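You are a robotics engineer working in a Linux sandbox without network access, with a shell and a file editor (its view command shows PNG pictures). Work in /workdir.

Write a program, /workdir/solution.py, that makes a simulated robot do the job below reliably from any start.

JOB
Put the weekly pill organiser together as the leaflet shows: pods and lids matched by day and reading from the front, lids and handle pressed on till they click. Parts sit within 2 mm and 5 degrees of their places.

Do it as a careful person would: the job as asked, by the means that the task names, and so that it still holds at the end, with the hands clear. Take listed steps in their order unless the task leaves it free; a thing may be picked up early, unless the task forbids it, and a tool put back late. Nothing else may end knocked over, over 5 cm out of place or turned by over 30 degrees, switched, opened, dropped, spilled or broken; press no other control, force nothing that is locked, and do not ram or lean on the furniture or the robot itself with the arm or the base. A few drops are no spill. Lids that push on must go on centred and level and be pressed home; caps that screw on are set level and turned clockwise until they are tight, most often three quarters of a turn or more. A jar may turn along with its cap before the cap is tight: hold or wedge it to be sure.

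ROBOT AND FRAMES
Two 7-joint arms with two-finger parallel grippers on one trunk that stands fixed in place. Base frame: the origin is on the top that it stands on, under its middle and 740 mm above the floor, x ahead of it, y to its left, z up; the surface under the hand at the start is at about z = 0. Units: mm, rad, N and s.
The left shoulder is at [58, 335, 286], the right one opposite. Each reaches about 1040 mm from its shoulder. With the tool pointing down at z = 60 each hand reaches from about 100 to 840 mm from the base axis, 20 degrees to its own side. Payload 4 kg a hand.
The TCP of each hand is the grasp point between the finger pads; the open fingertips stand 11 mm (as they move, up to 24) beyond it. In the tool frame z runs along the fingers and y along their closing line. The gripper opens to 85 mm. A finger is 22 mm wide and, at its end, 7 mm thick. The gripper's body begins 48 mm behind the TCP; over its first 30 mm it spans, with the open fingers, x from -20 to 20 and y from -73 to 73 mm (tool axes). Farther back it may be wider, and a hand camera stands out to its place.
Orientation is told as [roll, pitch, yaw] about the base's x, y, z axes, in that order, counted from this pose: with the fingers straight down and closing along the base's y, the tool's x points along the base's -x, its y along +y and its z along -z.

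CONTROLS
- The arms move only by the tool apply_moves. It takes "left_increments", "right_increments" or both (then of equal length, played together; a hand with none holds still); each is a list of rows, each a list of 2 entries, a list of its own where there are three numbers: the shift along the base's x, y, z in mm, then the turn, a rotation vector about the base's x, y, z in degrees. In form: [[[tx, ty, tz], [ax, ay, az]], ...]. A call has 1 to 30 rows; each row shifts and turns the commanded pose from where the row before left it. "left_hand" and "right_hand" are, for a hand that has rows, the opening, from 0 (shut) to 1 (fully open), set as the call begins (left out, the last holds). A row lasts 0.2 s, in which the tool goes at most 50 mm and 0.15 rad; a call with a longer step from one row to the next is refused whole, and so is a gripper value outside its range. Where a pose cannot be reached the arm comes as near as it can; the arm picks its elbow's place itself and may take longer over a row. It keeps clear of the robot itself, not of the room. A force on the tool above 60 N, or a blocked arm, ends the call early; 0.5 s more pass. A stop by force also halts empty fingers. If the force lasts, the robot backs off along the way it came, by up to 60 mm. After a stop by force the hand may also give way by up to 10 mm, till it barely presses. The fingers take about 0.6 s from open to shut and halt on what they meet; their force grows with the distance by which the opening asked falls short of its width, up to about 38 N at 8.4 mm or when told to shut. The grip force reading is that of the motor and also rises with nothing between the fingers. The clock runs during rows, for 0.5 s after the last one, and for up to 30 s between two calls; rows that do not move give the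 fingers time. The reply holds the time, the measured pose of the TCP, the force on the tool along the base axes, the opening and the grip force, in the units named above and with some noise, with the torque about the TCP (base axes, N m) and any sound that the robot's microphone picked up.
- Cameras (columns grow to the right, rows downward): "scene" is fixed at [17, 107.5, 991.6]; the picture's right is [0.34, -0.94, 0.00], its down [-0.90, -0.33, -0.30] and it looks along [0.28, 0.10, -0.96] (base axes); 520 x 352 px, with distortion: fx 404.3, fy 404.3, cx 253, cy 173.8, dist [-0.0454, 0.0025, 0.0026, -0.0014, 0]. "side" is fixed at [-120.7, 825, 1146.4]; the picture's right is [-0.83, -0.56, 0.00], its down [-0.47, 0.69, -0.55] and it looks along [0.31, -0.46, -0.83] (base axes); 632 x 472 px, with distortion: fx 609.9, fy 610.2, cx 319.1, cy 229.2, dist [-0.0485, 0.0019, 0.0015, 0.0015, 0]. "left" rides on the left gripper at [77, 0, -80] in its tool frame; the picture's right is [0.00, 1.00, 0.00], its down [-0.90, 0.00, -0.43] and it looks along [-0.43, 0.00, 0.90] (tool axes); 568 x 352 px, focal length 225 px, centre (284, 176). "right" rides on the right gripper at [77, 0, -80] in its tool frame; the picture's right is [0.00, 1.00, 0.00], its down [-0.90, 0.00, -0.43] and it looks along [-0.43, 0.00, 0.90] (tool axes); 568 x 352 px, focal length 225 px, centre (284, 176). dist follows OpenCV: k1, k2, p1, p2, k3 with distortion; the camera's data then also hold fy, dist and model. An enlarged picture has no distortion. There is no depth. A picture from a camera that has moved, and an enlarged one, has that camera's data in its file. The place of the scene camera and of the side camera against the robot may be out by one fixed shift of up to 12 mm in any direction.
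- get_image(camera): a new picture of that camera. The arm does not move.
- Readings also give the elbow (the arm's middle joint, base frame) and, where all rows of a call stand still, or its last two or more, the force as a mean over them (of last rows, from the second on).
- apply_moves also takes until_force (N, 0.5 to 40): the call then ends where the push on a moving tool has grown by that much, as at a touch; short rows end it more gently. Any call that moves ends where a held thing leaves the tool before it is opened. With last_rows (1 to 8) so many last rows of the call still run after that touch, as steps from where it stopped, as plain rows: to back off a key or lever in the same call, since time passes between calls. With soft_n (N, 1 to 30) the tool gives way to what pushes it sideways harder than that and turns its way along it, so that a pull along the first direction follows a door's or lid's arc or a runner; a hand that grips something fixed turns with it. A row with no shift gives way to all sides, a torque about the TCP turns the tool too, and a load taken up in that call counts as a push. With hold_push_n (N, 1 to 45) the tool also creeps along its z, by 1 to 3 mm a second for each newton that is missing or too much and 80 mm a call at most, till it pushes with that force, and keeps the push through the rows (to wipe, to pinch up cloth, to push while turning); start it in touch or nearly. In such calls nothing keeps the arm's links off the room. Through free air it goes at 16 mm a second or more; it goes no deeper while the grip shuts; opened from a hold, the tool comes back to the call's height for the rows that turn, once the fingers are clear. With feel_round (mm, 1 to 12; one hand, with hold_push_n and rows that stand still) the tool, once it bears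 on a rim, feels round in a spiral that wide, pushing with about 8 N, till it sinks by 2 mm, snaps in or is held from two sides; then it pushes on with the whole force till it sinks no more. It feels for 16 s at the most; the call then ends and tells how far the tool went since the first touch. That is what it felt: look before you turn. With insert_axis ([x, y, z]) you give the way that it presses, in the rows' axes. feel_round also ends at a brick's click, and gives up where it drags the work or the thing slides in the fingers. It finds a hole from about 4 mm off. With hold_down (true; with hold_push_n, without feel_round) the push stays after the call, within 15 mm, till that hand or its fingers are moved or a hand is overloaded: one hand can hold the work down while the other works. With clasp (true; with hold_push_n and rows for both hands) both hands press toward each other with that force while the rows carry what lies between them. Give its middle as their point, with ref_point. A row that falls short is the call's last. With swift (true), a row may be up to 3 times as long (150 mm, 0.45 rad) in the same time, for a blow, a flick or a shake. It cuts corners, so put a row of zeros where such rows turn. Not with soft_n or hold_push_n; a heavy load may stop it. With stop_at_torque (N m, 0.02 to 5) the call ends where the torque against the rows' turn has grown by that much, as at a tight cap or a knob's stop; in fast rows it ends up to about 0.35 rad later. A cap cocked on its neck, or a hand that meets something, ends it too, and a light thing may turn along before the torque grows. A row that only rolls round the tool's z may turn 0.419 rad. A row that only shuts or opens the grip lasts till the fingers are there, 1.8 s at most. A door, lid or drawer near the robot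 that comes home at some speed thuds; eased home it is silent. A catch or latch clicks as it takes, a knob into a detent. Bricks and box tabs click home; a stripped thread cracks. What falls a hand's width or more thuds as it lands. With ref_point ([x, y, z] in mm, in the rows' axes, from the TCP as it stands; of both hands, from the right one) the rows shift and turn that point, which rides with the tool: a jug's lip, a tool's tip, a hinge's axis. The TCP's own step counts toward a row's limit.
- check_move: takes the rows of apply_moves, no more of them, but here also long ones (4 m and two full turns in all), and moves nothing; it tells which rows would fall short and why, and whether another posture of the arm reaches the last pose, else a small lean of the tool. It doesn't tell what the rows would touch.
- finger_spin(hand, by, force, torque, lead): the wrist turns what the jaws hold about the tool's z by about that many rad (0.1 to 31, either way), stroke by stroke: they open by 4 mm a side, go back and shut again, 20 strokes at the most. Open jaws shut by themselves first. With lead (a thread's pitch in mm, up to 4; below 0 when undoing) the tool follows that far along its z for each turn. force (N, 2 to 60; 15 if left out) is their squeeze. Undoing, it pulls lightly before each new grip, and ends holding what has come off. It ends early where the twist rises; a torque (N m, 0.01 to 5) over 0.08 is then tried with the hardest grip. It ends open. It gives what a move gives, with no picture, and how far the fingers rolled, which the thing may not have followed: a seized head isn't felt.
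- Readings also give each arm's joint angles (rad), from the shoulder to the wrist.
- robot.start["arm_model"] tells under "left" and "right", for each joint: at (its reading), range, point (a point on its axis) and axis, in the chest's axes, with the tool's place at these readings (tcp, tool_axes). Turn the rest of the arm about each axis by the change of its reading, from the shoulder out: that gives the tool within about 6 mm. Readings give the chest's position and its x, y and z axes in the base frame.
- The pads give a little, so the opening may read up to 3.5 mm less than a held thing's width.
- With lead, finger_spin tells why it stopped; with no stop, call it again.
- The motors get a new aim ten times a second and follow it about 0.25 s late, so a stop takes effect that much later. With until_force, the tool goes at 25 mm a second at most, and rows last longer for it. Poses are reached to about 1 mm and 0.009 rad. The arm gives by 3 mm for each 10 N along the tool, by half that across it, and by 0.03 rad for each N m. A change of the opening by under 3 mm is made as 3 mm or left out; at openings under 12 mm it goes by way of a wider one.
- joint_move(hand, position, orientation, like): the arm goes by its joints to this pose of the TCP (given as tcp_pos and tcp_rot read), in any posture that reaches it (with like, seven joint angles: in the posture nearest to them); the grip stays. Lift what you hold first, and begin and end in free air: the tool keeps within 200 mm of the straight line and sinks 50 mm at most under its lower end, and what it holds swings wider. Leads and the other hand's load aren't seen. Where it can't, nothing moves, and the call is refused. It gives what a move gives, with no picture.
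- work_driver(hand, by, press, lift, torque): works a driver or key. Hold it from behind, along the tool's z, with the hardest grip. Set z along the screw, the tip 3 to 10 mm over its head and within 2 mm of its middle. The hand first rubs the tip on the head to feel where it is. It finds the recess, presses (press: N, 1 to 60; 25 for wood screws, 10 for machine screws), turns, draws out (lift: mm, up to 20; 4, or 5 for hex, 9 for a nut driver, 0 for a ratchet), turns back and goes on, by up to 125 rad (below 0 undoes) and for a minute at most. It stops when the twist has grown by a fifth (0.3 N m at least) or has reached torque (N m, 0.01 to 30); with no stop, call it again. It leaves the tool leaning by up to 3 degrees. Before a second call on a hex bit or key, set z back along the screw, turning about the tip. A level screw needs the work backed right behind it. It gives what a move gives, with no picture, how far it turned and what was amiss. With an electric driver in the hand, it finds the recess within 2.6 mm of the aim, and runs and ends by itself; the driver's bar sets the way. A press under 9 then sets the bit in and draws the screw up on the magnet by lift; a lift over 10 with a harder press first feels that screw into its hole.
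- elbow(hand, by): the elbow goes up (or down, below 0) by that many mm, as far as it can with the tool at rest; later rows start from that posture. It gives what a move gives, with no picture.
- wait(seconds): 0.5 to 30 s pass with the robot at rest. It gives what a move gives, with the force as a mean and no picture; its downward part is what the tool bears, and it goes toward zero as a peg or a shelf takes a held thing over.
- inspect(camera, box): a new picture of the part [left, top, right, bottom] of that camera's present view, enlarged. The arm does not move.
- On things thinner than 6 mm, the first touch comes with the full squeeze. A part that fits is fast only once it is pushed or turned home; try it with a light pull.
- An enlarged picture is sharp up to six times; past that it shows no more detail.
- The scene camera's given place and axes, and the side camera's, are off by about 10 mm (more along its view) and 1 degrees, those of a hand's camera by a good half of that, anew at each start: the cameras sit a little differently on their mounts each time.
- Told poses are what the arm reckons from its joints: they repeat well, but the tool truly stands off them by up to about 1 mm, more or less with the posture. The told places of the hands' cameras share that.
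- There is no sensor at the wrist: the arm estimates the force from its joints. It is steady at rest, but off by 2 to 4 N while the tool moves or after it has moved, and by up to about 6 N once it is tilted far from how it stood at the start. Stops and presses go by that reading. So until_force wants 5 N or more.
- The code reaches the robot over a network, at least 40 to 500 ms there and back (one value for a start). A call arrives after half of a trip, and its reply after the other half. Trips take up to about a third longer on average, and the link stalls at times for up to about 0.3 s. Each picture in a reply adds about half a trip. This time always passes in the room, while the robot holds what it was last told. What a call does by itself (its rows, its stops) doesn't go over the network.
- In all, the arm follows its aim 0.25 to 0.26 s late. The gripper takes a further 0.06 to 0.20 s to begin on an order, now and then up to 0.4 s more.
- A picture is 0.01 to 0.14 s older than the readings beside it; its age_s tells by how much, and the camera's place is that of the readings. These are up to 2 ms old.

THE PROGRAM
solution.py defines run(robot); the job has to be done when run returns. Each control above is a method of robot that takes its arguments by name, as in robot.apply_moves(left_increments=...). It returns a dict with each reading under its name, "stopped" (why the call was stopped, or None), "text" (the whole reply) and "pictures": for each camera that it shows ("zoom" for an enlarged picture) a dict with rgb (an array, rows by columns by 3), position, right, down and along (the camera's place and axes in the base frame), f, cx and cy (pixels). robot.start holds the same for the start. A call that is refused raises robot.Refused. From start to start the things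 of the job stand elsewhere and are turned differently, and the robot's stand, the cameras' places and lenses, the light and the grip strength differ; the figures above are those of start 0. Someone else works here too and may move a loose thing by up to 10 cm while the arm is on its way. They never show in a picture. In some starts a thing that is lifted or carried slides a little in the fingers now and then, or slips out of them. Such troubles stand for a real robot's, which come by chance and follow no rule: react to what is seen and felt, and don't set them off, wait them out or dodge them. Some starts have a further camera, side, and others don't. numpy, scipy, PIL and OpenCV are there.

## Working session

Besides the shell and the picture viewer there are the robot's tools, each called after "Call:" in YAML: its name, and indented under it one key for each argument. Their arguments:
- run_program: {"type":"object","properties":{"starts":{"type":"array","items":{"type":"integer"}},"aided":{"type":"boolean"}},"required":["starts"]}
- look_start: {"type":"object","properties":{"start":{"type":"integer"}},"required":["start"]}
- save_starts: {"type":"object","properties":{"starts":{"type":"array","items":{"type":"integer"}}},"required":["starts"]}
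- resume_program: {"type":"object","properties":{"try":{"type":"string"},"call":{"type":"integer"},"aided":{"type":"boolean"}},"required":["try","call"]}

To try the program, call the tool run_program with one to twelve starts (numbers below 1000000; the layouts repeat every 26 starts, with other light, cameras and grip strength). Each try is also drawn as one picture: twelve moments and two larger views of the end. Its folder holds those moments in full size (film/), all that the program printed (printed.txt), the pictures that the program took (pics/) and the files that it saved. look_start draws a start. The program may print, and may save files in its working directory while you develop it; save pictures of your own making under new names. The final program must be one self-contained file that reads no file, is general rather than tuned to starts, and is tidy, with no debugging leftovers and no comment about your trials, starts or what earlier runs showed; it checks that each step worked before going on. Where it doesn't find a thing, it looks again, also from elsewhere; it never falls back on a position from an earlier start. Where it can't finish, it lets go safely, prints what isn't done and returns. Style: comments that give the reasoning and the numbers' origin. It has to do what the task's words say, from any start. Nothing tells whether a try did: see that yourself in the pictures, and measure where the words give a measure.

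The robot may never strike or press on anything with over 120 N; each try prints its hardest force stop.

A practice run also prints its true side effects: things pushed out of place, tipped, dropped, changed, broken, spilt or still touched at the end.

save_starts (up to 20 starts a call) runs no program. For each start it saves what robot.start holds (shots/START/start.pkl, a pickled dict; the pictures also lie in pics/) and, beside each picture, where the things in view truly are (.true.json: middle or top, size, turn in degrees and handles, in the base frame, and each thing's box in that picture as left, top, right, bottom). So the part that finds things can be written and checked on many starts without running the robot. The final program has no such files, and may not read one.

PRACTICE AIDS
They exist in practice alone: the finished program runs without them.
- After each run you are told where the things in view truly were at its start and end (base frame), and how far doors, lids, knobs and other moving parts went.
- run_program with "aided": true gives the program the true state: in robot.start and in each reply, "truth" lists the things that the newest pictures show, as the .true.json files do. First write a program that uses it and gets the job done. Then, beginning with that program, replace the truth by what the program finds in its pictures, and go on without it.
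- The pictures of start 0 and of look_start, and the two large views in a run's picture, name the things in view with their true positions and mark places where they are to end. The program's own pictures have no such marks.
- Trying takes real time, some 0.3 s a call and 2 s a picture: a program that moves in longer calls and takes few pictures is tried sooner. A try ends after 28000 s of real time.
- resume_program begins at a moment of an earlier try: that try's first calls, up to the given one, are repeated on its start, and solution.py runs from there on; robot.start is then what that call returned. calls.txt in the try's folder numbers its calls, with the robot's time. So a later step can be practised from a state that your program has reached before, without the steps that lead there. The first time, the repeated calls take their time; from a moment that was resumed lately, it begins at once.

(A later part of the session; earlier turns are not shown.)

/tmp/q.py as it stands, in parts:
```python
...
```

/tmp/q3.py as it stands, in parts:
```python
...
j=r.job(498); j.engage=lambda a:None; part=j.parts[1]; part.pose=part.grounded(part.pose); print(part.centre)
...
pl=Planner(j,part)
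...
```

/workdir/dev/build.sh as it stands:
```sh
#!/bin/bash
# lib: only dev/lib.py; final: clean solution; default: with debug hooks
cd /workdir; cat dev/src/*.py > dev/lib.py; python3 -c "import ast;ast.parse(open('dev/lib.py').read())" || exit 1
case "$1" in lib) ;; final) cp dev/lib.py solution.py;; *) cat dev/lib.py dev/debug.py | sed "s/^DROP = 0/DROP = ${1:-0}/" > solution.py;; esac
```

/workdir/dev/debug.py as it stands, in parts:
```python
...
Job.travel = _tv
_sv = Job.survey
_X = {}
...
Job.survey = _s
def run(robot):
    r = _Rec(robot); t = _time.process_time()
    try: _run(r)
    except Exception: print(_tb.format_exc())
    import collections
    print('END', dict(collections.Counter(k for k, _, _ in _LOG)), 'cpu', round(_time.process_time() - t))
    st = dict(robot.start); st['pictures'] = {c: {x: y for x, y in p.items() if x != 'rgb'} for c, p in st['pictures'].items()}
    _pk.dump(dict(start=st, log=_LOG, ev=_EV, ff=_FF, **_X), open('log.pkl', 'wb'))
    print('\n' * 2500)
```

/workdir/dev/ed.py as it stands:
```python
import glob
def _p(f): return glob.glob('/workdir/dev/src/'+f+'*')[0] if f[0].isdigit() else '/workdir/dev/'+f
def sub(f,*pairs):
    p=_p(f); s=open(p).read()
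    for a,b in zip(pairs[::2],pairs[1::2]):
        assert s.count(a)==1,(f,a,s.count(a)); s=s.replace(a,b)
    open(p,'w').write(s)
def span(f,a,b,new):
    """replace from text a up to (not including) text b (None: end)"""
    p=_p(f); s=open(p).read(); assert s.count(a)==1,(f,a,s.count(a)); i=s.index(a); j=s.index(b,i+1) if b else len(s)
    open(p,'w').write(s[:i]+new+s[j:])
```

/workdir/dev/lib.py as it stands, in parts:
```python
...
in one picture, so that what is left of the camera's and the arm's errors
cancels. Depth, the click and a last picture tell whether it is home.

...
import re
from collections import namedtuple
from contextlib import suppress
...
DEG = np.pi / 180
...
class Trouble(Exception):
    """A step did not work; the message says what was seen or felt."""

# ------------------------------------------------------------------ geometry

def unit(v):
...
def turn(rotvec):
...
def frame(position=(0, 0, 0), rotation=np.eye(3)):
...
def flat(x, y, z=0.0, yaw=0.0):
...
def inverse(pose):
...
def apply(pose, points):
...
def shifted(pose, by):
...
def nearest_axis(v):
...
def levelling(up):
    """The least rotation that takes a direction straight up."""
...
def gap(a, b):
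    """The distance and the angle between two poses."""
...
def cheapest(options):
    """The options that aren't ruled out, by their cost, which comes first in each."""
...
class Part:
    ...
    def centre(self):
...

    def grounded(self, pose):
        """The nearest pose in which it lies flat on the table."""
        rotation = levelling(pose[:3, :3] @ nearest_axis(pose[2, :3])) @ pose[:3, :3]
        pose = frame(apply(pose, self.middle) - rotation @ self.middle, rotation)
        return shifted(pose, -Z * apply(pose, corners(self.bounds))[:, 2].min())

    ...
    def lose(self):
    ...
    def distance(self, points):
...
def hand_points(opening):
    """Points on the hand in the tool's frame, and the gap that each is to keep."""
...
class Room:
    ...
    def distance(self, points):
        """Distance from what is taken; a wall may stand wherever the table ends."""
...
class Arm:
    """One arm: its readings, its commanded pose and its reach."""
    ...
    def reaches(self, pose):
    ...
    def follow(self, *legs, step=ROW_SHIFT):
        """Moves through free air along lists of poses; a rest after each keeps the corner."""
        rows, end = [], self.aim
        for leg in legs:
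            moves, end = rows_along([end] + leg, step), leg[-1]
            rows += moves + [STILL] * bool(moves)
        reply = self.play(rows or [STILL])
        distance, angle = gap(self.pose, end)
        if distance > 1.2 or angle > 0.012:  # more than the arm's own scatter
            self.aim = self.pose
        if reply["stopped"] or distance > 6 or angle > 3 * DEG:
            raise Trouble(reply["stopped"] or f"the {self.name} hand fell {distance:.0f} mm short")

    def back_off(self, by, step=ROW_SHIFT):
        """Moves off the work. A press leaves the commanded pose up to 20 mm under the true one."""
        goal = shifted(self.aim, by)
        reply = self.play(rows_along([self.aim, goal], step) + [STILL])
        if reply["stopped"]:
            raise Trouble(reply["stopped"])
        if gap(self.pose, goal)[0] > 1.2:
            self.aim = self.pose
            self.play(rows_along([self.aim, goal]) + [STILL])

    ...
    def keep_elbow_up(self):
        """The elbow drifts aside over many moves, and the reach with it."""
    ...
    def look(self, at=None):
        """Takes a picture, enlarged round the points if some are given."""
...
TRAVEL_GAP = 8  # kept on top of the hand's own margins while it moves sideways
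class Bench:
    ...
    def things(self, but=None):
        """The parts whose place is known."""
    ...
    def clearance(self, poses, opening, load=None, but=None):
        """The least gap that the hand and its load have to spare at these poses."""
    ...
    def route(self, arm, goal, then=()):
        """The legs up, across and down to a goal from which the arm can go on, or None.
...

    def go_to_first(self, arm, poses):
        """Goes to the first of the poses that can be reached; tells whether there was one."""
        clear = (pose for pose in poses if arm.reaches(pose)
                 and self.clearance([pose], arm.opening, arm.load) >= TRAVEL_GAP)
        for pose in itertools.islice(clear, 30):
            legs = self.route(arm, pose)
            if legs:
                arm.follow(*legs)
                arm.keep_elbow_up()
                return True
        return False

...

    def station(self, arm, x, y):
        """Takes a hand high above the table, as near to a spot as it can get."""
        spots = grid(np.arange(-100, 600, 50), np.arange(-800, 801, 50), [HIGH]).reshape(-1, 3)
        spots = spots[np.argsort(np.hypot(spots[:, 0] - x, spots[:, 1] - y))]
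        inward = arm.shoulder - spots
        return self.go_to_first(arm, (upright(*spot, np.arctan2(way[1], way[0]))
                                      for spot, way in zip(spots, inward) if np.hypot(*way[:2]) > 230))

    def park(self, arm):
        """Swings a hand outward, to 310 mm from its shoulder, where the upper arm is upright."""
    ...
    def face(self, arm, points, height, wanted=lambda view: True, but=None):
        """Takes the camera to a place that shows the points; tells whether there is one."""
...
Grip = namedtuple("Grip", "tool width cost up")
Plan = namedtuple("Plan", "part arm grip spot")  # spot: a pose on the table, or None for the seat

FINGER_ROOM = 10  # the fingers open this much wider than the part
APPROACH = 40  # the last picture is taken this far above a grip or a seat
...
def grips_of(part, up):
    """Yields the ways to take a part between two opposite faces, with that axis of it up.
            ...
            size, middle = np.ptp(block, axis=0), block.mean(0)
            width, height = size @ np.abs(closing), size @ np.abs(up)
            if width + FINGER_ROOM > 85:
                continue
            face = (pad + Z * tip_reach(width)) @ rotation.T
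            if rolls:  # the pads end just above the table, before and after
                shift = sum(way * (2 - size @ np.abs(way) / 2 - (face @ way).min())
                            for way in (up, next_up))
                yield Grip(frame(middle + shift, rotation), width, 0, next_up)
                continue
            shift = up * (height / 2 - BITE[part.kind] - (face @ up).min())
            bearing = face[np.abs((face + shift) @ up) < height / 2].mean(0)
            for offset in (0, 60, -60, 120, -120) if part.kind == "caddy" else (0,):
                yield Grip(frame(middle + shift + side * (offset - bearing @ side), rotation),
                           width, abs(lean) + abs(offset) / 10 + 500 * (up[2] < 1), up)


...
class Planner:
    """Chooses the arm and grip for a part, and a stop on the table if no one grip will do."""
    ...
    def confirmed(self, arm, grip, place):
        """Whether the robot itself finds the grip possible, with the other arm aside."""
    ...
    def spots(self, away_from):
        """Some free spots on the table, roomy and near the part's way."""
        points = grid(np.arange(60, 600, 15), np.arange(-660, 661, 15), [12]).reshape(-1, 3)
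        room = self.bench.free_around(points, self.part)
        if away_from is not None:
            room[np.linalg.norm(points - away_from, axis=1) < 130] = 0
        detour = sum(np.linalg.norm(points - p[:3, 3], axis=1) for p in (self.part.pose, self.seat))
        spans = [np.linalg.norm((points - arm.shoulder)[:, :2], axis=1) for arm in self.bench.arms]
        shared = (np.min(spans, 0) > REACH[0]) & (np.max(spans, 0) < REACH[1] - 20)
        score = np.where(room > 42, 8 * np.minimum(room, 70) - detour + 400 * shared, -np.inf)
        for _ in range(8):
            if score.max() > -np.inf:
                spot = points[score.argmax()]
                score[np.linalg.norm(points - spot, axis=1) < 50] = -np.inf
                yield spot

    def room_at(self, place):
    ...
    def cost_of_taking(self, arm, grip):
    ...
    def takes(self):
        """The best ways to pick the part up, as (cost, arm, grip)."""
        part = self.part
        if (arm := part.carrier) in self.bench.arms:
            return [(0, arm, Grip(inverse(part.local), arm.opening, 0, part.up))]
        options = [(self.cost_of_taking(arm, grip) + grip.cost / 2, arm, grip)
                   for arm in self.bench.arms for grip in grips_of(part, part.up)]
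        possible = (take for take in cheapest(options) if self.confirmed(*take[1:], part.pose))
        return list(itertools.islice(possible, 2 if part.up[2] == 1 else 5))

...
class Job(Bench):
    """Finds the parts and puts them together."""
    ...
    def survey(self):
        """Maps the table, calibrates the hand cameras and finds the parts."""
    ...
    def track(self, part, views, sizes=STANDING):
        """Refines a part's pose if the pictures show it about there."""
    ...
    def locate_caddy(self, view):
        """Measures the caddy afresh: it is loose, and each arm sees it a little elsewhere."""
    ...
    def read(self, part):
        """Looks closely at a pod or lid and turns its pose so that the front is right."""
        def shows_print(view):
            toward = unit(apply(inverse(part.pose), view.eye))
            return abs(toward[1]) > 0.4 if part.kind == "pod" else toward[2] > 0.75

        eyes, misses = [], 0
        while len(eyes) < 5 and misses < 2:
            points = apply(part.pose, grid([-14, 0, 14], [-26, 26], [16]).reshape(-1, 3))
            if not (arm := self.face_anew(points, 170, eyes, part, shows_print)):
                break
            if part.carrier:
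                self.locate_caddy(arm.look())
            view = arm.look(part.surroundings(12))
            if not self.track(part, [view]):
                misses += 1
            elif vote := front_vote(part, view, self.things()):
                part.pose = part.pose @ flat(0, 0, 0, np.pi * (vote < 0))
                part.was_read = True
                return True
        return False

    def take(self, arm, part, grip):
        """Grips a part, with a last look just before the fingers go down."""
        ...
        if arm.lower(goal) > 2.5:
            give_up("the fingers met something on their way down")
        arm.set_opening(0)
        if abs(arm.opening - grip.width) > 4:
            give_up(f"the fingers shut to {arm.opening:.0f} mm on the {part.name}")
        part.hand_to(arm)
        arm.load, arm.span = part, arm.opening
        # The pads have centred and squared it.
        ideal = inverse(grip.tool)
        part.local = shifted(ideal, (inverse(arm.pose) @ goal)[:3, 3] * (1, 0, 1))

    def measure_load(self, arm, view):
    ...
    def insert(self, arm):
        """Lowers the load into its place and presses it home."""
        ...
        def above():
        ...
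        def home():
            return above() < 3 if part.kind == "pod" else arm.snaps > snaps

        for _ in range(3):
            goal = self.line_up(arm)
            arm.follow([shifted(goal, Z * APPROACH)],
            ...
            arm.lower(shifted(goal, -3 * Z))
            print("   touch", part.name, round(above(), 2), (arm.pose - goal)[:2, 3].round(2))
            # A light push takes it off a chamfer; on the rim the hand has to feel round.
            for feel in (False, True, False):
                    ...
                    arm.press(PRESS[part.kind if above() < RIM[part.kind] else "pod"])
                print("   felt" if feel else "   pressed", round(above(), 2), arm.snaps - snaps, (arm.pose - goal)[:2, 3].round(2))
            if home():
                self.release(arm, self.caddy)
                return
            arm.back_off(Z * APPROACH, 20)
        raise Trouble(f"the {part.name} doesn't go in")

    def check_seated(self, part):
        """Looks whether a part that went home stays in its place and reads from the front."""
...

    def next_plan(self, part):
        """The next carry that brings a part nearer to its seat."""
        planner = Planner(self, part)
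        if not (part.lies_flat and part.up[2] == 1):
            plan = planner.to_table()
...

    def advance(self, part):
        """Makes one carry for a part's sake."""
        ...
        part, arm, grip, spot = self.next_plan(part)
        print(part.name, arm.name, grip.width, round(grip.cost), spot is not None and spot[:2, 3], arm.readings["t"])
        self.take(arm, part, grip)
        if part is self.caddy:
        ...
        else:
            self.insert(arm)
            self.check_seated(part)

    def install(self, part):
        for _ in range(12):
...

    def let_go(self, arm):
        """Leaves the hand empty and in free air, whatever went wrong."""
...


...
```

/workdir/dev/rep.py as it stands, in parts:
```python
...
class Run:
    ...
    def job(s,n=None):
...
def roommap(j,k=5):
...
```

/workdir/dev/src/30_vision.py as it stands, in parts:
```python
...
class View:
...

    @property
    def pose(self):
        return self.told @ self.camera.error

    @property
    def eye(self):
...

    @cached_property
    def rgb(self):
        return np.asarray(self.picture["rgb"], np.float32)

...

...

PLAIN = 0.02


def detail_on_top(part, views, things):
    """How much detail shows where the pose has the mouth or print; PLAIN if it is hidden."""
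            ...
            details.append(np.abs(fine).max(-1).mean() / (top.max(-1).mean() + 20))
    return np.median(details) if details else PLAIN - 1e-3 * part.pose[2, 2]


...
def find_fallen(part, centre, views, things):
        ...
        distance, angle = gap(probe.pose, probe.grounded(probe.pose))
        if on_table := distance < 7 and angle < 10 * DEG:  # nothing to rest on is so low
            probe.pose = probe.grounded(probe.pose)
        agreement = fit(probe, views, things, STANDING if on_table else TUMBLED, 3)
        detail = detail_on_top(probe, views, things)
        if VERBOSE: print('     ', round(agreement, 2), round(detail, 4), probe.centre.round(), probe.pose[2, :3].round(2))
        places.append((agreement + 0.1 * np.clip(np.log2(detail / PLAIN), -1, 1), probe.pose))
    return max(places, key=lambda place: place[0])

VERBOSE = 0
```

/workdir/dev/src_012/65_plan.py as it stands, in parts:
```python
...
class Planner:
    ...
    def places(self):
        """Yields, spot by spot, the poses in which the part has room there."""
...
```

```bash
cd /workdir/dev; cat >> /tmp/q3.py <<'EOF'
c,a,g=pl.takes[0]
print(g)
for yaw in np.arange(12)*30*DEG:
    tool=part.grounded(flat(345,-45,0,yaw)@frame(rotation=levelling(g.up)))@g.tool
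    pts,m=hand_points(42); cl=apply(tool,pts)
    print(tool[:3,3].round(),tool[:3,2],a.reaches(tool),(j.room.distance(cl)-m).min().round(1),(cl[:,2]+1-m).min().round(1),min(((t.distance(cl)-m).min().round(1),t.name) for t in j.things(part)))
cv2.imwrite('a.png',roommap(j))
EOF
python3 /tmp/q3.py | tail -17
```

```text
[15.  1.  3.  8. 18. 17. 12. inf inf 34. 13. inf]
Grip(tool=array([[ 0.  ,  1.  ,  0.  ,  0.  ],
       [ 0.71,  0.  , -0.71,  0.9 ],
       [-0.71,  0.  , -0.71, 25.9 ],
       [ 0.  ,  0.  ,  0.  ,  1.  ]]), width=np.float64(32.0), cost=0, up=array([-0.,  0.,  1.]))
[345. -44.  26.] [ 0.   -0.71 -0.71] True 116.5 0.7 (np.float64(-7.0), 'handle')
[345. -44.  26.] [ 0.35 -0.61 -0.71] True 139.0 0.7 (np.float64(-9.7), 'caddy')
[344. -45.  26.] [ 0.61 -0.35 -0.71] True 154.9 0.7 (np.float64(-9.7), 'caddy')
[344. -45.  26.] [ 0.71 -0.   -0.71] True 151.5 0.7 (np.float64(-9.7), 'caddy')
[344. -45.  26.] [ 0.61  0.35 -0.71] False 154.9 0.7 (np.float64(-5.3), 'WED lid')
[345. -46.  26.] [ 0.35  0.61 -0.71] False 139.0 0.7 (np.float64(4.4), 'MON lid')
[345. -46.  26.] [ 0.    0.71 -0.71] True 116.5 0.7 (np.float64(-2.0), 'MON lid')
[345. -46.  26.] [-0.35  0.61 -0.71] True 90.3 0.7 (np.float64(-4.7), 'SAT lid')
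[346. -45.  26.] [-0.61  0.35 -0.71] True 37.0 0.7 (np.float64(-7.0), 'handle')
[346. -45.  26.] [-0.71  0.   -0.71] True -25.5 0.7 (np.float64(-6.1), 'handle')
[346. -45.  26.] [-0.61 -0.35 -0.71] True 4.3 0.7 (np.float64(-5.6), 'handle')
[345. -44.  26.] [-0.35 -0.61 -0.71] True 76.0 0.7 (np.float64(-8.5), 'handle')
```

```bash
cd /workdir/dev; cat > /tmp/q3.py <<'EOF'
import sys; sys.path.insert(0,'/workdir/dev')
from rep import *
r=Run('013_start0')
j=r.job(237); j.engage=lambda a:None; part=j.parts[2]; part.pose=r.d['ff'][-1]['pose']; part.in_doubt=False; print(part.centre)
j.active=j.arms[1]
pl=Planner(j,part)
for g in grips_of(part,part.up):
    tool=part.pose@g.tool
    pts,m=hand_points(round(g.width+10)); cl=apply(tool,pts)
    print(g[1:],tool[:3,3].round(),tool[:3,2],[a.reaches(tool) for a in j.arms],(j.room.distance(cl)-m).min().round(1),min(((t.distance(cl)-m).min().round(1),t.name) for t in j.things(part)))
print(pl.takes)
EOF
python3 /tmp/q3.py | sed 's/np.float64//g; s/np\.//g'; python3 show.py 013_start0 230 240 | cut -c1-200
```

```text
[203.97 259.56  30.97]
((50.0), (500.0), array([ 1., -0.,  0.])) [197. 274.  50.] [ 0.27 -0.56 -0.78] [False_, False_] 121.2 ((1.7), 'caddy')
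((50.0), (512.0), array([ 1., -0.,  0.])) [197. 277.  50.] [ 0.26 -0.72 -0.64] [False_, False_] 124.5 ((2.7), 'caddy')
((50.0), (512.0), array([ 1., -0.,  0.])) [197. 273.  53.] [ 0.27 -0.38 -0.88] [False_, False_] 120.3 ((4.5), 'caddy')
((50.0), (524.0), array([ 1., -0.,  0.])) [197. 279.  50.] [ 0.24 -0.85 -0.48] [False_, False_] 131.6 ((4.0), 'caddy')
((50.0), (524.0), array([ 1., -0.,  0.])) [196. 271.  55.] [ 0.26 -0.18 -0.95] [False_, False_] 123.4 ((7.3), 'caddy')
((50.0), (535.0), array([ 1., -0.,  0.])) [197. 280.  49.] [ 0.2  -0.93 -0.31] [True_, False_] 141.0 ((4.2), 'MON pod')
((50.0), (535.0), array([ 1., -0.,  0.])) [196. 270.  56.] [ 0.24  0.01 -0.97] [False_, False_] 129.6 ((8.0), 'TUE pod')
((50.0), (545.0), array([ 1., -0.,  0.])) [197. 280.  48.] [ 0.17 -0.97 -0.14] [True_, False_] 107.1 ((-8.2), 'caddy')
((50.0), 0, array([-0., -0.,  1.])) [201. 256.  44.] [ 0.22  0.18 -0.96] [False_, False_] 142.4 ((-3.7), 'caddy')
((28.0), (500.0), array([ 1., -0.,  0.])) [197. 275.  52.] [ 0.27 -0.56 -0.78] [False_, False_] 120.6 ((-13.9), 'TUE pod')
((28.0), (512.0), array([ 1., -0.,  0.])) [193. 275.  53.] [ 0.47 -0.52 -0.71] [False_, False_] 62.6 ((-13.7), 'TUE pod')
((28.0), (512.0), array([ 1., -0.,  0.])) [199. 276.  54.] [ 0.07 -0.58 -0.81] [False_, False_] 183.0 ((-12.2), 'TUE pod')
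((28.0), (524.0), array([ 1., -0.,  0.])) [190. 276.  53.] [ 0.64 -0.46 -0.62] [False_, False_] 14.7 ((-14.4), 'TUE pod')
((28.0), (524.0), array([ 1., -0.,  0.])) [201. 277.  55.] [-0.14 -0.57 -0.81] [False_, False_] 207.3 ((-11.3), 'TUE pod')
((28.0), (535.0), array([ 1., -0.,  0.])) [189. 275.  52.] [ 0.77 -0.38 -0.5 ] [False_, False_] -32.1 ((-14.2), 'TUE pod')
((28.0), (535.0), array([ 1., -0.,  0.])) [203. 277.  56.] [-0.33 -0.54 -0.78] [True_, False_] 181.6 ((-12.3), 'TUE pod')
((28.0), (545.0), array([ 1., -0.,  0.])) [188. 274.  51.] [ 0.87 -0.3  -0.38] [False_, False_] -51.2 ((-13.8), 'TUE pod')
((28.0), (545.0), array([ 1., -0.,  0.])) [205. 277.  55.] [-0.49 -0.49 -0.72] [True_, False_] 169.3 ((-13.5), 'TUE pod')
((50.0), (500.0), array([ 1., -0.,  0.])) [197. 274.  50.] [ 0.27 -0.56 -0.78] [False_, False_] 121.2 ((1.7), 'caddy')
((50.0), (512.0), array([ 1., -0.,  0.])) [197. 273.  53.] [ 0.27 -0.38 -0.88] [False_, False_] 120.3 ((4.5), 'caddy')
((50.0), (512.0), array([ 1., -0.,  0.])) [197. 277.  50.] [ 0.26 -0.72 -0.64] [False_, False_] 124.5 ((2.7), 'caddy')
((50.0), (524.0), array([ 1., -0.,  0.])) [196. 271.  55.] [ 0.26 -0.18 -0.95] [False_, True_] 123.4 ((7.3), 'caddy')
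((50.0), (524.0), array([ 1., -0.,  0.])) [197. 279.  50.] [ 0.24 -0.85 -0.48] [False_, False_] 131.6 ((-0.7), 'caddy')
((50.0), (535.0), array([ 1., -0.,  0.])) [196. 270.  56.] [ 0.24  0.01 -0.97] [False_, True_] 129.6 ((8.0), 'TUE pod')
((50.0), (535.0), array([ 1., -0.,  0.])) [197. 280.  49.] [ 0.2  -0.93 -0.31] [True_, False_] 141.0 ((-7.0), 'caddy')
((50.0), 0, array([-0.,  0.,  1.])) [201. 256.  44.] [ 0.22  0.18 -0.96] [False_, True_] 142.4 ((-3.7), 'caddy')
((50.0), (545.0), array([ 1., -0.,  0.])) [197. 280.  48.] [ 0.17 -0.97 -0.14] [True_, False_] 107.1 ((-12.4), 'caddy')
((28.0), (500.0), array([ 1., -0.,  0.])) [197. 275.  52.] [ 0.27 -0.56 -0.78] [False_, False_] 115.0 ((-13.9), 'TUE pod')
((28.0), (512.0), array([ 1., -0.,  0.])) [199. 276.  54.] [ 0.07 -0.58 -0.81] [False_, False_] 138.4 ((-12.2), 'TUE pod')
((28.0), (512.0), array([ 1., -0.,  0.])) [193. 275.  53.] [ 0.47 -0.52 -0.71] [False_, False_] 62.6 ((-13.7), 'TUE pod')
((28.0), (524.0), array([ 1., -0.,  0.])) [201. 277.  55.] [-0.14 -0.57 -0.81] [False_, False_] 159.8 ((-11.3), 'TUE pod')
((28.0), (524.0), array([ 1., -0.,  0.])) [190. 276.  53.] [ 0.64 -0.46 -0.62] [False_, False_] 14.7 ((-14.4), 'TUE pod')
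((28.0), (535.0), array([ 1., -0.,  0.])) [203. 277.  56.] [-0.33 -0.54 -0.78] [True_, False_] 179.5 ((-12.3), 'TUE pod')
((28.0), (535.0), array([ 1., -0.,  0.])) [189. 275.  52.] [ 0.77 -0.38 -0.5 ] [False_, False_] -32.1 ((-14.2), 'TUE pod')
((28.0), (545.0), array([ 1., -0.,  0.])) [205. 277.  55.] [-0.49 -0.49 -0.72] [True_, False_] 169.3 ((-13.5), 'TUE pod')
((28.0), (545.0), array([ 1., -0.,  0.])) [188. 274.  51.] [ 0.87 -0.3  -0.38] [False_, False_] -51.2 ((-13.8), 'TUE pod')
[]
230 apply r 14 [-60. -80.   0.  -0.  -0. -90.] {} -> [216.5, 191.1, 131.0] [-0.008, 0.005, -3.135] F [-1.5, 1.0, 0.8] w 79.9 []
231 inspect right
232 check every row is in reach
233 apply r 27 [-20.   0.   0.   0.  -0. 180.] {} -> [196.1, 190.6, 130.8] [-0.004, 0.003, 0.0] F [-0.4, 1.6, 1.9] w 79.6 []
234 inspect right
235 check every row is in reach
236 apply r 6 [   0. -160.    0.    0.   -0.    0.] {} -> [196.0, 30.7, 131.2] [0.0, 0.002, 0.0] F [-0.5, 0.9, 1.2] w 79.9 []
237 inspect right
238 check every row is in reach
239 apply r 26 [ 169.3 -306.9  198.8   -0.2   -0.1 -170. ] {} -> [366.5, -277.4, 330.9] [-0.009, 0.002, -2.969] F [-0.9, 1.2, 1.1] w 79.9 []
```

```bash
cd /workdir/dev; cat > /tmp/e.py <<'EOF'
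from ed import *
sub('10','''# ------------------------------------------------------------------ geometry
''','''class FellShort(Trouble):
    """An arm ended its move early so as to keep clear of the robot itself."""


# ------------------------------------------------------------------ geometry
''')
sub('30','PLAIN = 0.02\n','PLAIN = 0.022  # a bare face shows up to 0.017 of detail, a mouth or print 0.028 or more\n',
"        if VERBOSE: print('     ', round(agreement, 2), round(detail, 4), probe.centre.round(), probe.pose[2, :3].round(2))\n",'',
'''        detail = detail_on_top(probe, views, things)
        places.append((agreement + 0.1 * np.clip(np.log2(detail / PLAIN), -1, 1), probe.pose))
''','''        detail = np.log2(detail_on_top(probe, views, things) / PLAIN)
        places.append((agreement + 0.1 * np.clip(detail, -1, 1), probe.pose))
''','\nVERBOSE = 0\n','',' if details else PLAIN - 1e-3 * part.pose[2, 2]',' if details else PLAIN')
sub('50','''        if reply["stopped"] or distance > 6 or angle > 3 * DEG:
            raise Trouble(reply["stopped"] or f"the {self.name} hand fell {distance:.0f} mm short")
''','''        if reply["stopped"]:
            raise Trouble(reply["stopped"])
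        if distance > 6 or angle > 3 * DEG:
            raise FellShort(f"the {self.name} hand fell {distance:.0f} mm short")
''')
span('60','    def go_to_first','    def station','''    def go_to(self, arm, goal):
        """Takes a hand to a pose; tells whether it got there."""
        for _ in range(2):  # on a long way the elbow may end up elsewhere than in the check
            if not (legs := self.route(arm, goal)):
                break
            try:
                arm.follow(*legs)
            except FellShort:
                legs = None
            arm.keep_elbow_up()
            if legs:
                return True
        return False

    def go_to_first(self, arm, poses):
        """Goes to the first of the poses that can be reached; tells whether there was one."""
        clear = (pose for pose in poses if arm.reaches(pose)
                 and self.clearance([pose], arm.opening, arm.load) >= TRAVEL_GAP)
        return any(self.go_to(arm, pose) for pose in itertools.islice(clear, 30))

    def travel(self, arm, goal):
        if not self.go_to(arm, goal):
            raise Trouble(f"the {arm.name} hand has no clear way")

''')
sub('65','''                yield Grip(frame(middle + shift, rotation), width, 0, next_up)
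''','''                # With its camera underneath, the hand needs a lot of bare table to put it down.
                yield Grip(frame(middle + shift, rotation), width,
                           100 * (rotation[:, 0] @ next_up < 0), next_up)
''')
span('65','        options = [(self.cost_of_taking(arm, grip) + grip.cost / 2','    @cached_property\n    def puts','''        grips = [grip for up in (X, Y, Z, -X, -Y, -Z) if part.pose[2, :3] @ up > 0.45
                 for grip in grips_of(part, up)]
        if not part.lies_flat:  # the pads may meet it a little askew: they square it as they shut
            pads = frame(18 * Z)
            grips += [grip._replace(tool=grip.tool @ frame(18 * Z, turn(cant * DEG * X)) @ inverse(pads),
                                    cost=grip.cost + 4 * abs(cant))
                      for grip in grips for cant in (12, -12)]
        options = [(self.cost_of_taking(arm, grip) + grip.cost / 2, arm, grip)
                   for arm in self.bench.arms for grip in grips]
        possible = (take for take in cheapest(options) if self.confirmed(*take[1:], part.pose))
        return list(itertools.islice(possible, 2 if part.stands else 5))

    def cost_of_rolling(self, place, up):
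        """How awkward it is to roll the part on toward upright from a place."""
        if up[2] == 1:
            return 0
        return min([300] + [self.cost(arm, roll, place) + roll.cost for arm in self.bench.arms
                            for roll in grips_of(self.part, up) if not roll.up @ up])

    def to_table(self, onward=None, away_from=None):
        """A plan that leaves the part on a free spot, where an onward arm and grip can take it."""
        options = []
        for rank, spot in enumerate(self.spots(away_from)):
            here = []
            for (cost, arm, grip), yaw in itertools.product(self.takes, np.arange(12) * 30 * DEG):
                place = self.part.grounded(flat(*spot, yaw) @ frame(rotation=levelling(grip.up)))
                later = self.cost(*onward, place) if onward else 0
                if (later < 15 and (put := self.cost(arm, grip, place)) < np.inf
                        and self.room_at(place) > 12):
                    later += self.cost_of_rolling(place, grip.up)
                    here.append((5 * rank + cost + put + later, arm, grip, place))
            options += cheapest(here)[:3]
        for _, arm, grip, place in cheapest(options):
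            if self.confirmed(arm, grip, place) and (not onward or self.confirmed(*onward, place)):
                return Plan(self.part, arm, grip, place)
        return None

''')
sub('65','''        score = np.where(room > 42, 8 * np.minimum(room, 70) - detour + 400 * shared, -np.inf)
''','''        ample = 70 if self.part.up[2] == 1 else 170  # for fingers, or for a hand that leans
        score = np.where(room > 42, 8 * np.minimum(room, ample) - detour + 400 * shared, -np.inf)
''')
sub('20','''    def grounded(self, pose):''','''    @property
    def stands(self):
        return self.lies_flat and self.up[2] == 1

    def grounded(self, pose):''')
sub('70','if not (part.lies_flat and part.up[2] == 1):','if not part.stands:',
'''            if not self.track(part, [view]):
                misses += 1''','''            if not self.track(part, [view]) or detail_on_top(part, [view], self.things()) < PLAIN:
                misses += 1''',
'''        ideal = inverse(grip.tool)
        part.local = shifted(ideal, (inverse(arm.pose) @ goal)[:3, 3] * (1, 0, 1))
''','''        rotation = grip.tool[:3, :3].T
        rotation = turn(np.cross(rotation @ nearest_axis(rotation[1]), Y)) @ rotation
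        part.local = frame(apply(part.local, part.middle) * (1, 0, 1), rotation) @ frame(-part.middle)
''')
EOF
PYTHONPATH=. python3 /tmp/e.py; ./build.sh 0.4; python3 /tmp/q.py; cat > /tmp/q3.py <<'EOF'
import sys; sys.path.insert(0,'/workdir/dev')
from rep import *
for nm,n,i in (('013_start0',237,2),('013_start4',498,1),('013_start4',181,1),('013_start6',498,3)):
    r=Run(nm)
    j=r.job(n); j.engage=lambda a:None; part=j.parts[i]; j.active=j.arms[1]
    f=[c for c in r.d['ff'] if c['views'][-1]==n]
    if f: part.pose=f[0]['pose']
    else: part.pose=part.grounded(part.pose)
    if i==3: part.pose=part.grounded(flat(289,81,0,72*DEG)@frame(rotation=levelling(-Z)))
    part.in_doubt=False
    for k in range(5):
        t=time.time(); pl=j.next_plan(part); print(nm,pl.part.name,part.up,pl.arm.name,pl.grip[1:],pl.spot[:3,3],round(time.time()-t,1))
        part.pose=pl.spot
        if part.stands: break
r=Run('012_start1')
for i,up in ((14,Y),(3,-Z),(8,-Z)):
    j=r.job(); j.engage=lambda a:None; part=j.parts[i]; part.pose=part.grounded(part.pose@frame(rotation=levelling(up)))
    for k in range(5):
        t=time.time(); pl=j.next_plan(part); print(pl.part.name,part.up,pl.arm.name,pl.grip[1:],pl.spot[:3,3],round(time.time()-t,1))
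        part.pose=pl.spot
        if part.stands: break
EOF
python3 /tmp/q3.py | sed 's/np.float64//g; s/np\.//g'
```

```text
caddy left (np.float64(72.0), np.float64(6.0), array([0., 0., 1.])) [45.  0.] 1.08845853805542
THU pod [1. 0. 0.] right (np.float64(50.0), np.int64(100), array([0., 0., 1.])) [330. 120.   0.] [-0.71 24.63] 7.7
THU pod [-0. -0. -1.] right (np.float64(50.0), np.int64(100), array([1., 0., 0.])) [210.  30.  16.] [-0.71 24.63] 10.6
THU pod [0. 1. 0.] left (np.float64(32.0), np.int64(0), array([-0., -0.,  1.])) [330.  60.   0.] [-0.71 25.9 ] 7.8
TUE lid [-0. -0. -1.] right (np.float64(50.0), np.int64(0), array([ 1., -0., -0.])) [ 345. -195.   16.] [-0.71 24.63] 6.5
TUE lid [1. 0. 0.] right (np.float64(50.0), np.int64(0), array([-0., -0.,  1.])) [ 345. -195.    0.] [-0.71 29.63] 5.1
handle [0. 1. 0.] right (np.float64(8.0), np.float64(500.0), array([0., 1., 0.])) [420.  30.  10.] [-1. 28.] 3.5
013_start0 WED pod [ 1. -0.  0.] right ((50.0), (24.0), array([0., 0., 1.])) [300. 210.   0.] 2.2
013_start4 TUE pod [-0.  1. -0.] right ((32.0), int64(100), array([0., 0., 1.])) [120.  75.   0.] 7.9
013_start4 TUE pod [-0.  1.  0.] right ((28.0), (500.0), array([0., 1., 0.])) [120.  75.  25.] 7.9
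013_start4 TUE pod [0. 1. 0.] right ((32.0), int64(0), array([-0., -0.,  1.])) [120.  75.   0.] 6.5
013_start6 THU pod [-0.  0. -1.] right ((50.0), int64(0), array([-1., -0., -0.])) [255.  90.  16.] 5.9
013_start6 THU pod [-1.  0.  0.] right ((50.0), int64(0), array([-0., -0.,  1.])) [255.  90.   0.] 4.7
handle [0. 1. 0.] right ((8.0), (500.0), array([0., 1., 0.])) [420.  30.  10.] 3.5
handle [0. 1. 0.] left ((8.0), int64(100), array([0., 0., 1.])) [345. 105.   0.] 2.7
THU pod [-0.  0. -1.] right ((50.0), int64(100), array([1., 0., 0.])) [210.  30.  16.] 10.4
THU pod [1. 0. 0.] left ((50.0), int64(0), array([-0., -0.,  1.])) [315.  45.   0.] 6.5
TUE lid [-0.  0. -1.] right ((50.0), int64(0), array([ 1., -0., -0.])) [ 345. -195.   16.] 6.9
TUE lid [1. 0. 0.] left ((50.0), int64(100), array([0., 0., 1.])) [330.  45.   0.] 6.9
```

```bash
cd /workdir/dev; cat > /tmp/e.py <<'EOF'
from ed import *
sub('70','''        rotation = grip.tool[:3, :3].T
        rotation = turn(np.cross(rotation @ nearest_axis(rotation[1]), Y)) @ rotation
        part.local = frame(apply(part.local, part.middle) * (1, 0, 1), rotation) @ frame(-part.middle)
''','''        rotation, pinched = grip.tool[:3, :3].T, apply(grip.tool, PADS)
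        rotation = turn(np.cross(rotation @ nearest_axis(rotation[1]), Y)) @ rotation
        part.local = frame(apply(part.local, pinched) * (1, 0, 1), rotation) @ frame(-pinched)
''','''            print("   touch", part.name, round(above(), 2), (arm.pose - goal)[:2, 3].round(2))
''','','''                print("   felt" if feel else "   pressed", round(above(), 2), arm.snaps - snaps, (arm.pose - goal)[:2, 3].round(2))
''','','''        print(part.name, arm.name, grip.width, round(grip.cost), spot is not None and spot[:2, 3], arm.readings["t"])
''','','''            self.insert(arm)
            self.check_seated(part)
''','''            self.insert(arm)
            if part.kind == "pod":
                self.check_pod(part)
''','''            arm.back_off(Z * APPROACH, 20)
        raise Trouble(f"the {part.name} doesn't go in")
''','''            too_deep = above() < -8
            arm.back_off(Z * APPROACH, 20)
            if too_deep and part.kind == "lid":
                self.parts[part.day].lose()
                raise Trouble(f"there is no pod under the {part.name}")
        raise Trouble(f"the {part.name} doesn't go in")
''')
sub('65','''            pads = frame(18 * Z)
            grips += [grip._replace(tool=grip.tool @ frame(18 * Z, turn(cant * DEG * X)) @ inverse(pads),
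                                    cost=grip.cost + 4 * abs(cant))
                      for grip in grips for cant in (12, -12)]
''','''            cants = [frame(PADS, turn(angle * DEG * X)) @ frame(-PADS) for angle in (12, -12)]
            grips += [grip._replace(tool=grip.tool @ cant, cost=grip.cost + 50)
                      for grip in grips for cant in cants]
''','''FINGER_ROOM = 10''','''PADS = 18 * Z  # where the pads bear on a part, in the tool's frame
FINGER_ROOM = 10''')
span('70','    def check_seated','    def next_plan','''    def check_pod(self, pod):
        """A pod doesn't click: looks whether it stays in its bay and reads from the front."""
        pod.local = pod.seat
        if not (seen := self.read(pod)):  # something may hide both its ends
            self.face(self.active, pod.centre[None] + 16 * Z, 150)
            self.locate_caddy(view := self.active.look())
            seen = self.track(pod, [view])
        distance, angle = gap(pod.local, pod.seat)
        if not seen or distance > 3 or angle > 5 * DEG:
            pod.lose()
            raise Trouble(f"the {pod.name} doesn't sit right")
        pod.local = pod.seat

''')
span('70','    def install','    def let_go','''    def to_do(self):
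        return [part for part in self.parts if part.carrier is not self.caddy]

    def assemble(self):
        """Puts the parts in, in the leaflet's order, and starts over on one that goes wrong."""
        tally = Counter()
        while self.to_do():
            part = self.to_do()[0]
            tally[part] += 1
            if tally[part] > 20:
                raise Trouble(f"the {part.name} gets no nearer to its place")
            try:
                self.advance(part)
            except (Trouble, self.robot.Refused) as trouble:
                print(f"{part.name}: {trouble}")
                self.let_go(self.active)
                tally[part, str(trouble)] += 1
                if tally[part, str(trouble)] > 3:
                    raise

''')
span('70','def run(robot)',None,'''def run(robot):
    job = Job(robot)
    try:
        job.survey()
        job.assemble()
        print("The organiser is together.")
    except (Trouble, robot.Refused) as trouble:
        print(f"Stopped: {trouble}. Not in place:", ", ".join(part.name for part in job.to_do()))
    with suppress(Trouble, robot.Refused):
        job.park(job.active)
''')
sub('10','from collections import namedtuple','from collections import Counter, namedtuple',
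'cancels. Depth, the click and a last picture tell whether it is home.','cancels. Depth and a last picture tell that a pod is home; lids and handle click.')
sub('30','distance < 7 and angle < 10 * DEG:','distance < 3.5 and angle < 8 * DEG:')
sub('debug.py','''_sv = Job.survey''','''_np = Job.next_plan
def _npl(self, part):
    p = _np(self, part); print(p.part.name, p.arm.name, p.grip.width, round(p.grip.cost), p.spot is not None and p.spot[:2, 3], p.arm.readings["t"]); return p
Job.next_plan = _npl
_G = [None]
_lu = Job.line_up
def _lup(self, arm):
    _G[0] = None; g = _lu(self, arm); _G[0] = g, arm.load, arm.snaps; return g
Job.line_up = _lup
def _rep(arm, what):
    g, p, s = _G[0]; print('   ' + what, p.name, round(arm.pose[2, 3] - g[2, 3], 2), arm.snaps - s, (arm.pose - g)[:2, 3].round(2))
_lo = Arm.lower
def _low(self, goal):
    o = _lo(self, goal)
    if _G[0] and self.load is _G[0][1] and gap(goal, _G[0][0])[0] < 4: _rep(self, 'touch')
    return o
Arm.lower = _low
_pr = Arm.press
def _prs(self, f, **k):
    _pr(self, f, **k); _rep(self, 'felt' if k else 'pressed')
Arm.press = _prs
_sv = Job.survey''')
EOF
PYTHONPATH=. python3 /tmp/e.py; ./build.sh 0.25
```

```text
(no output)
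```

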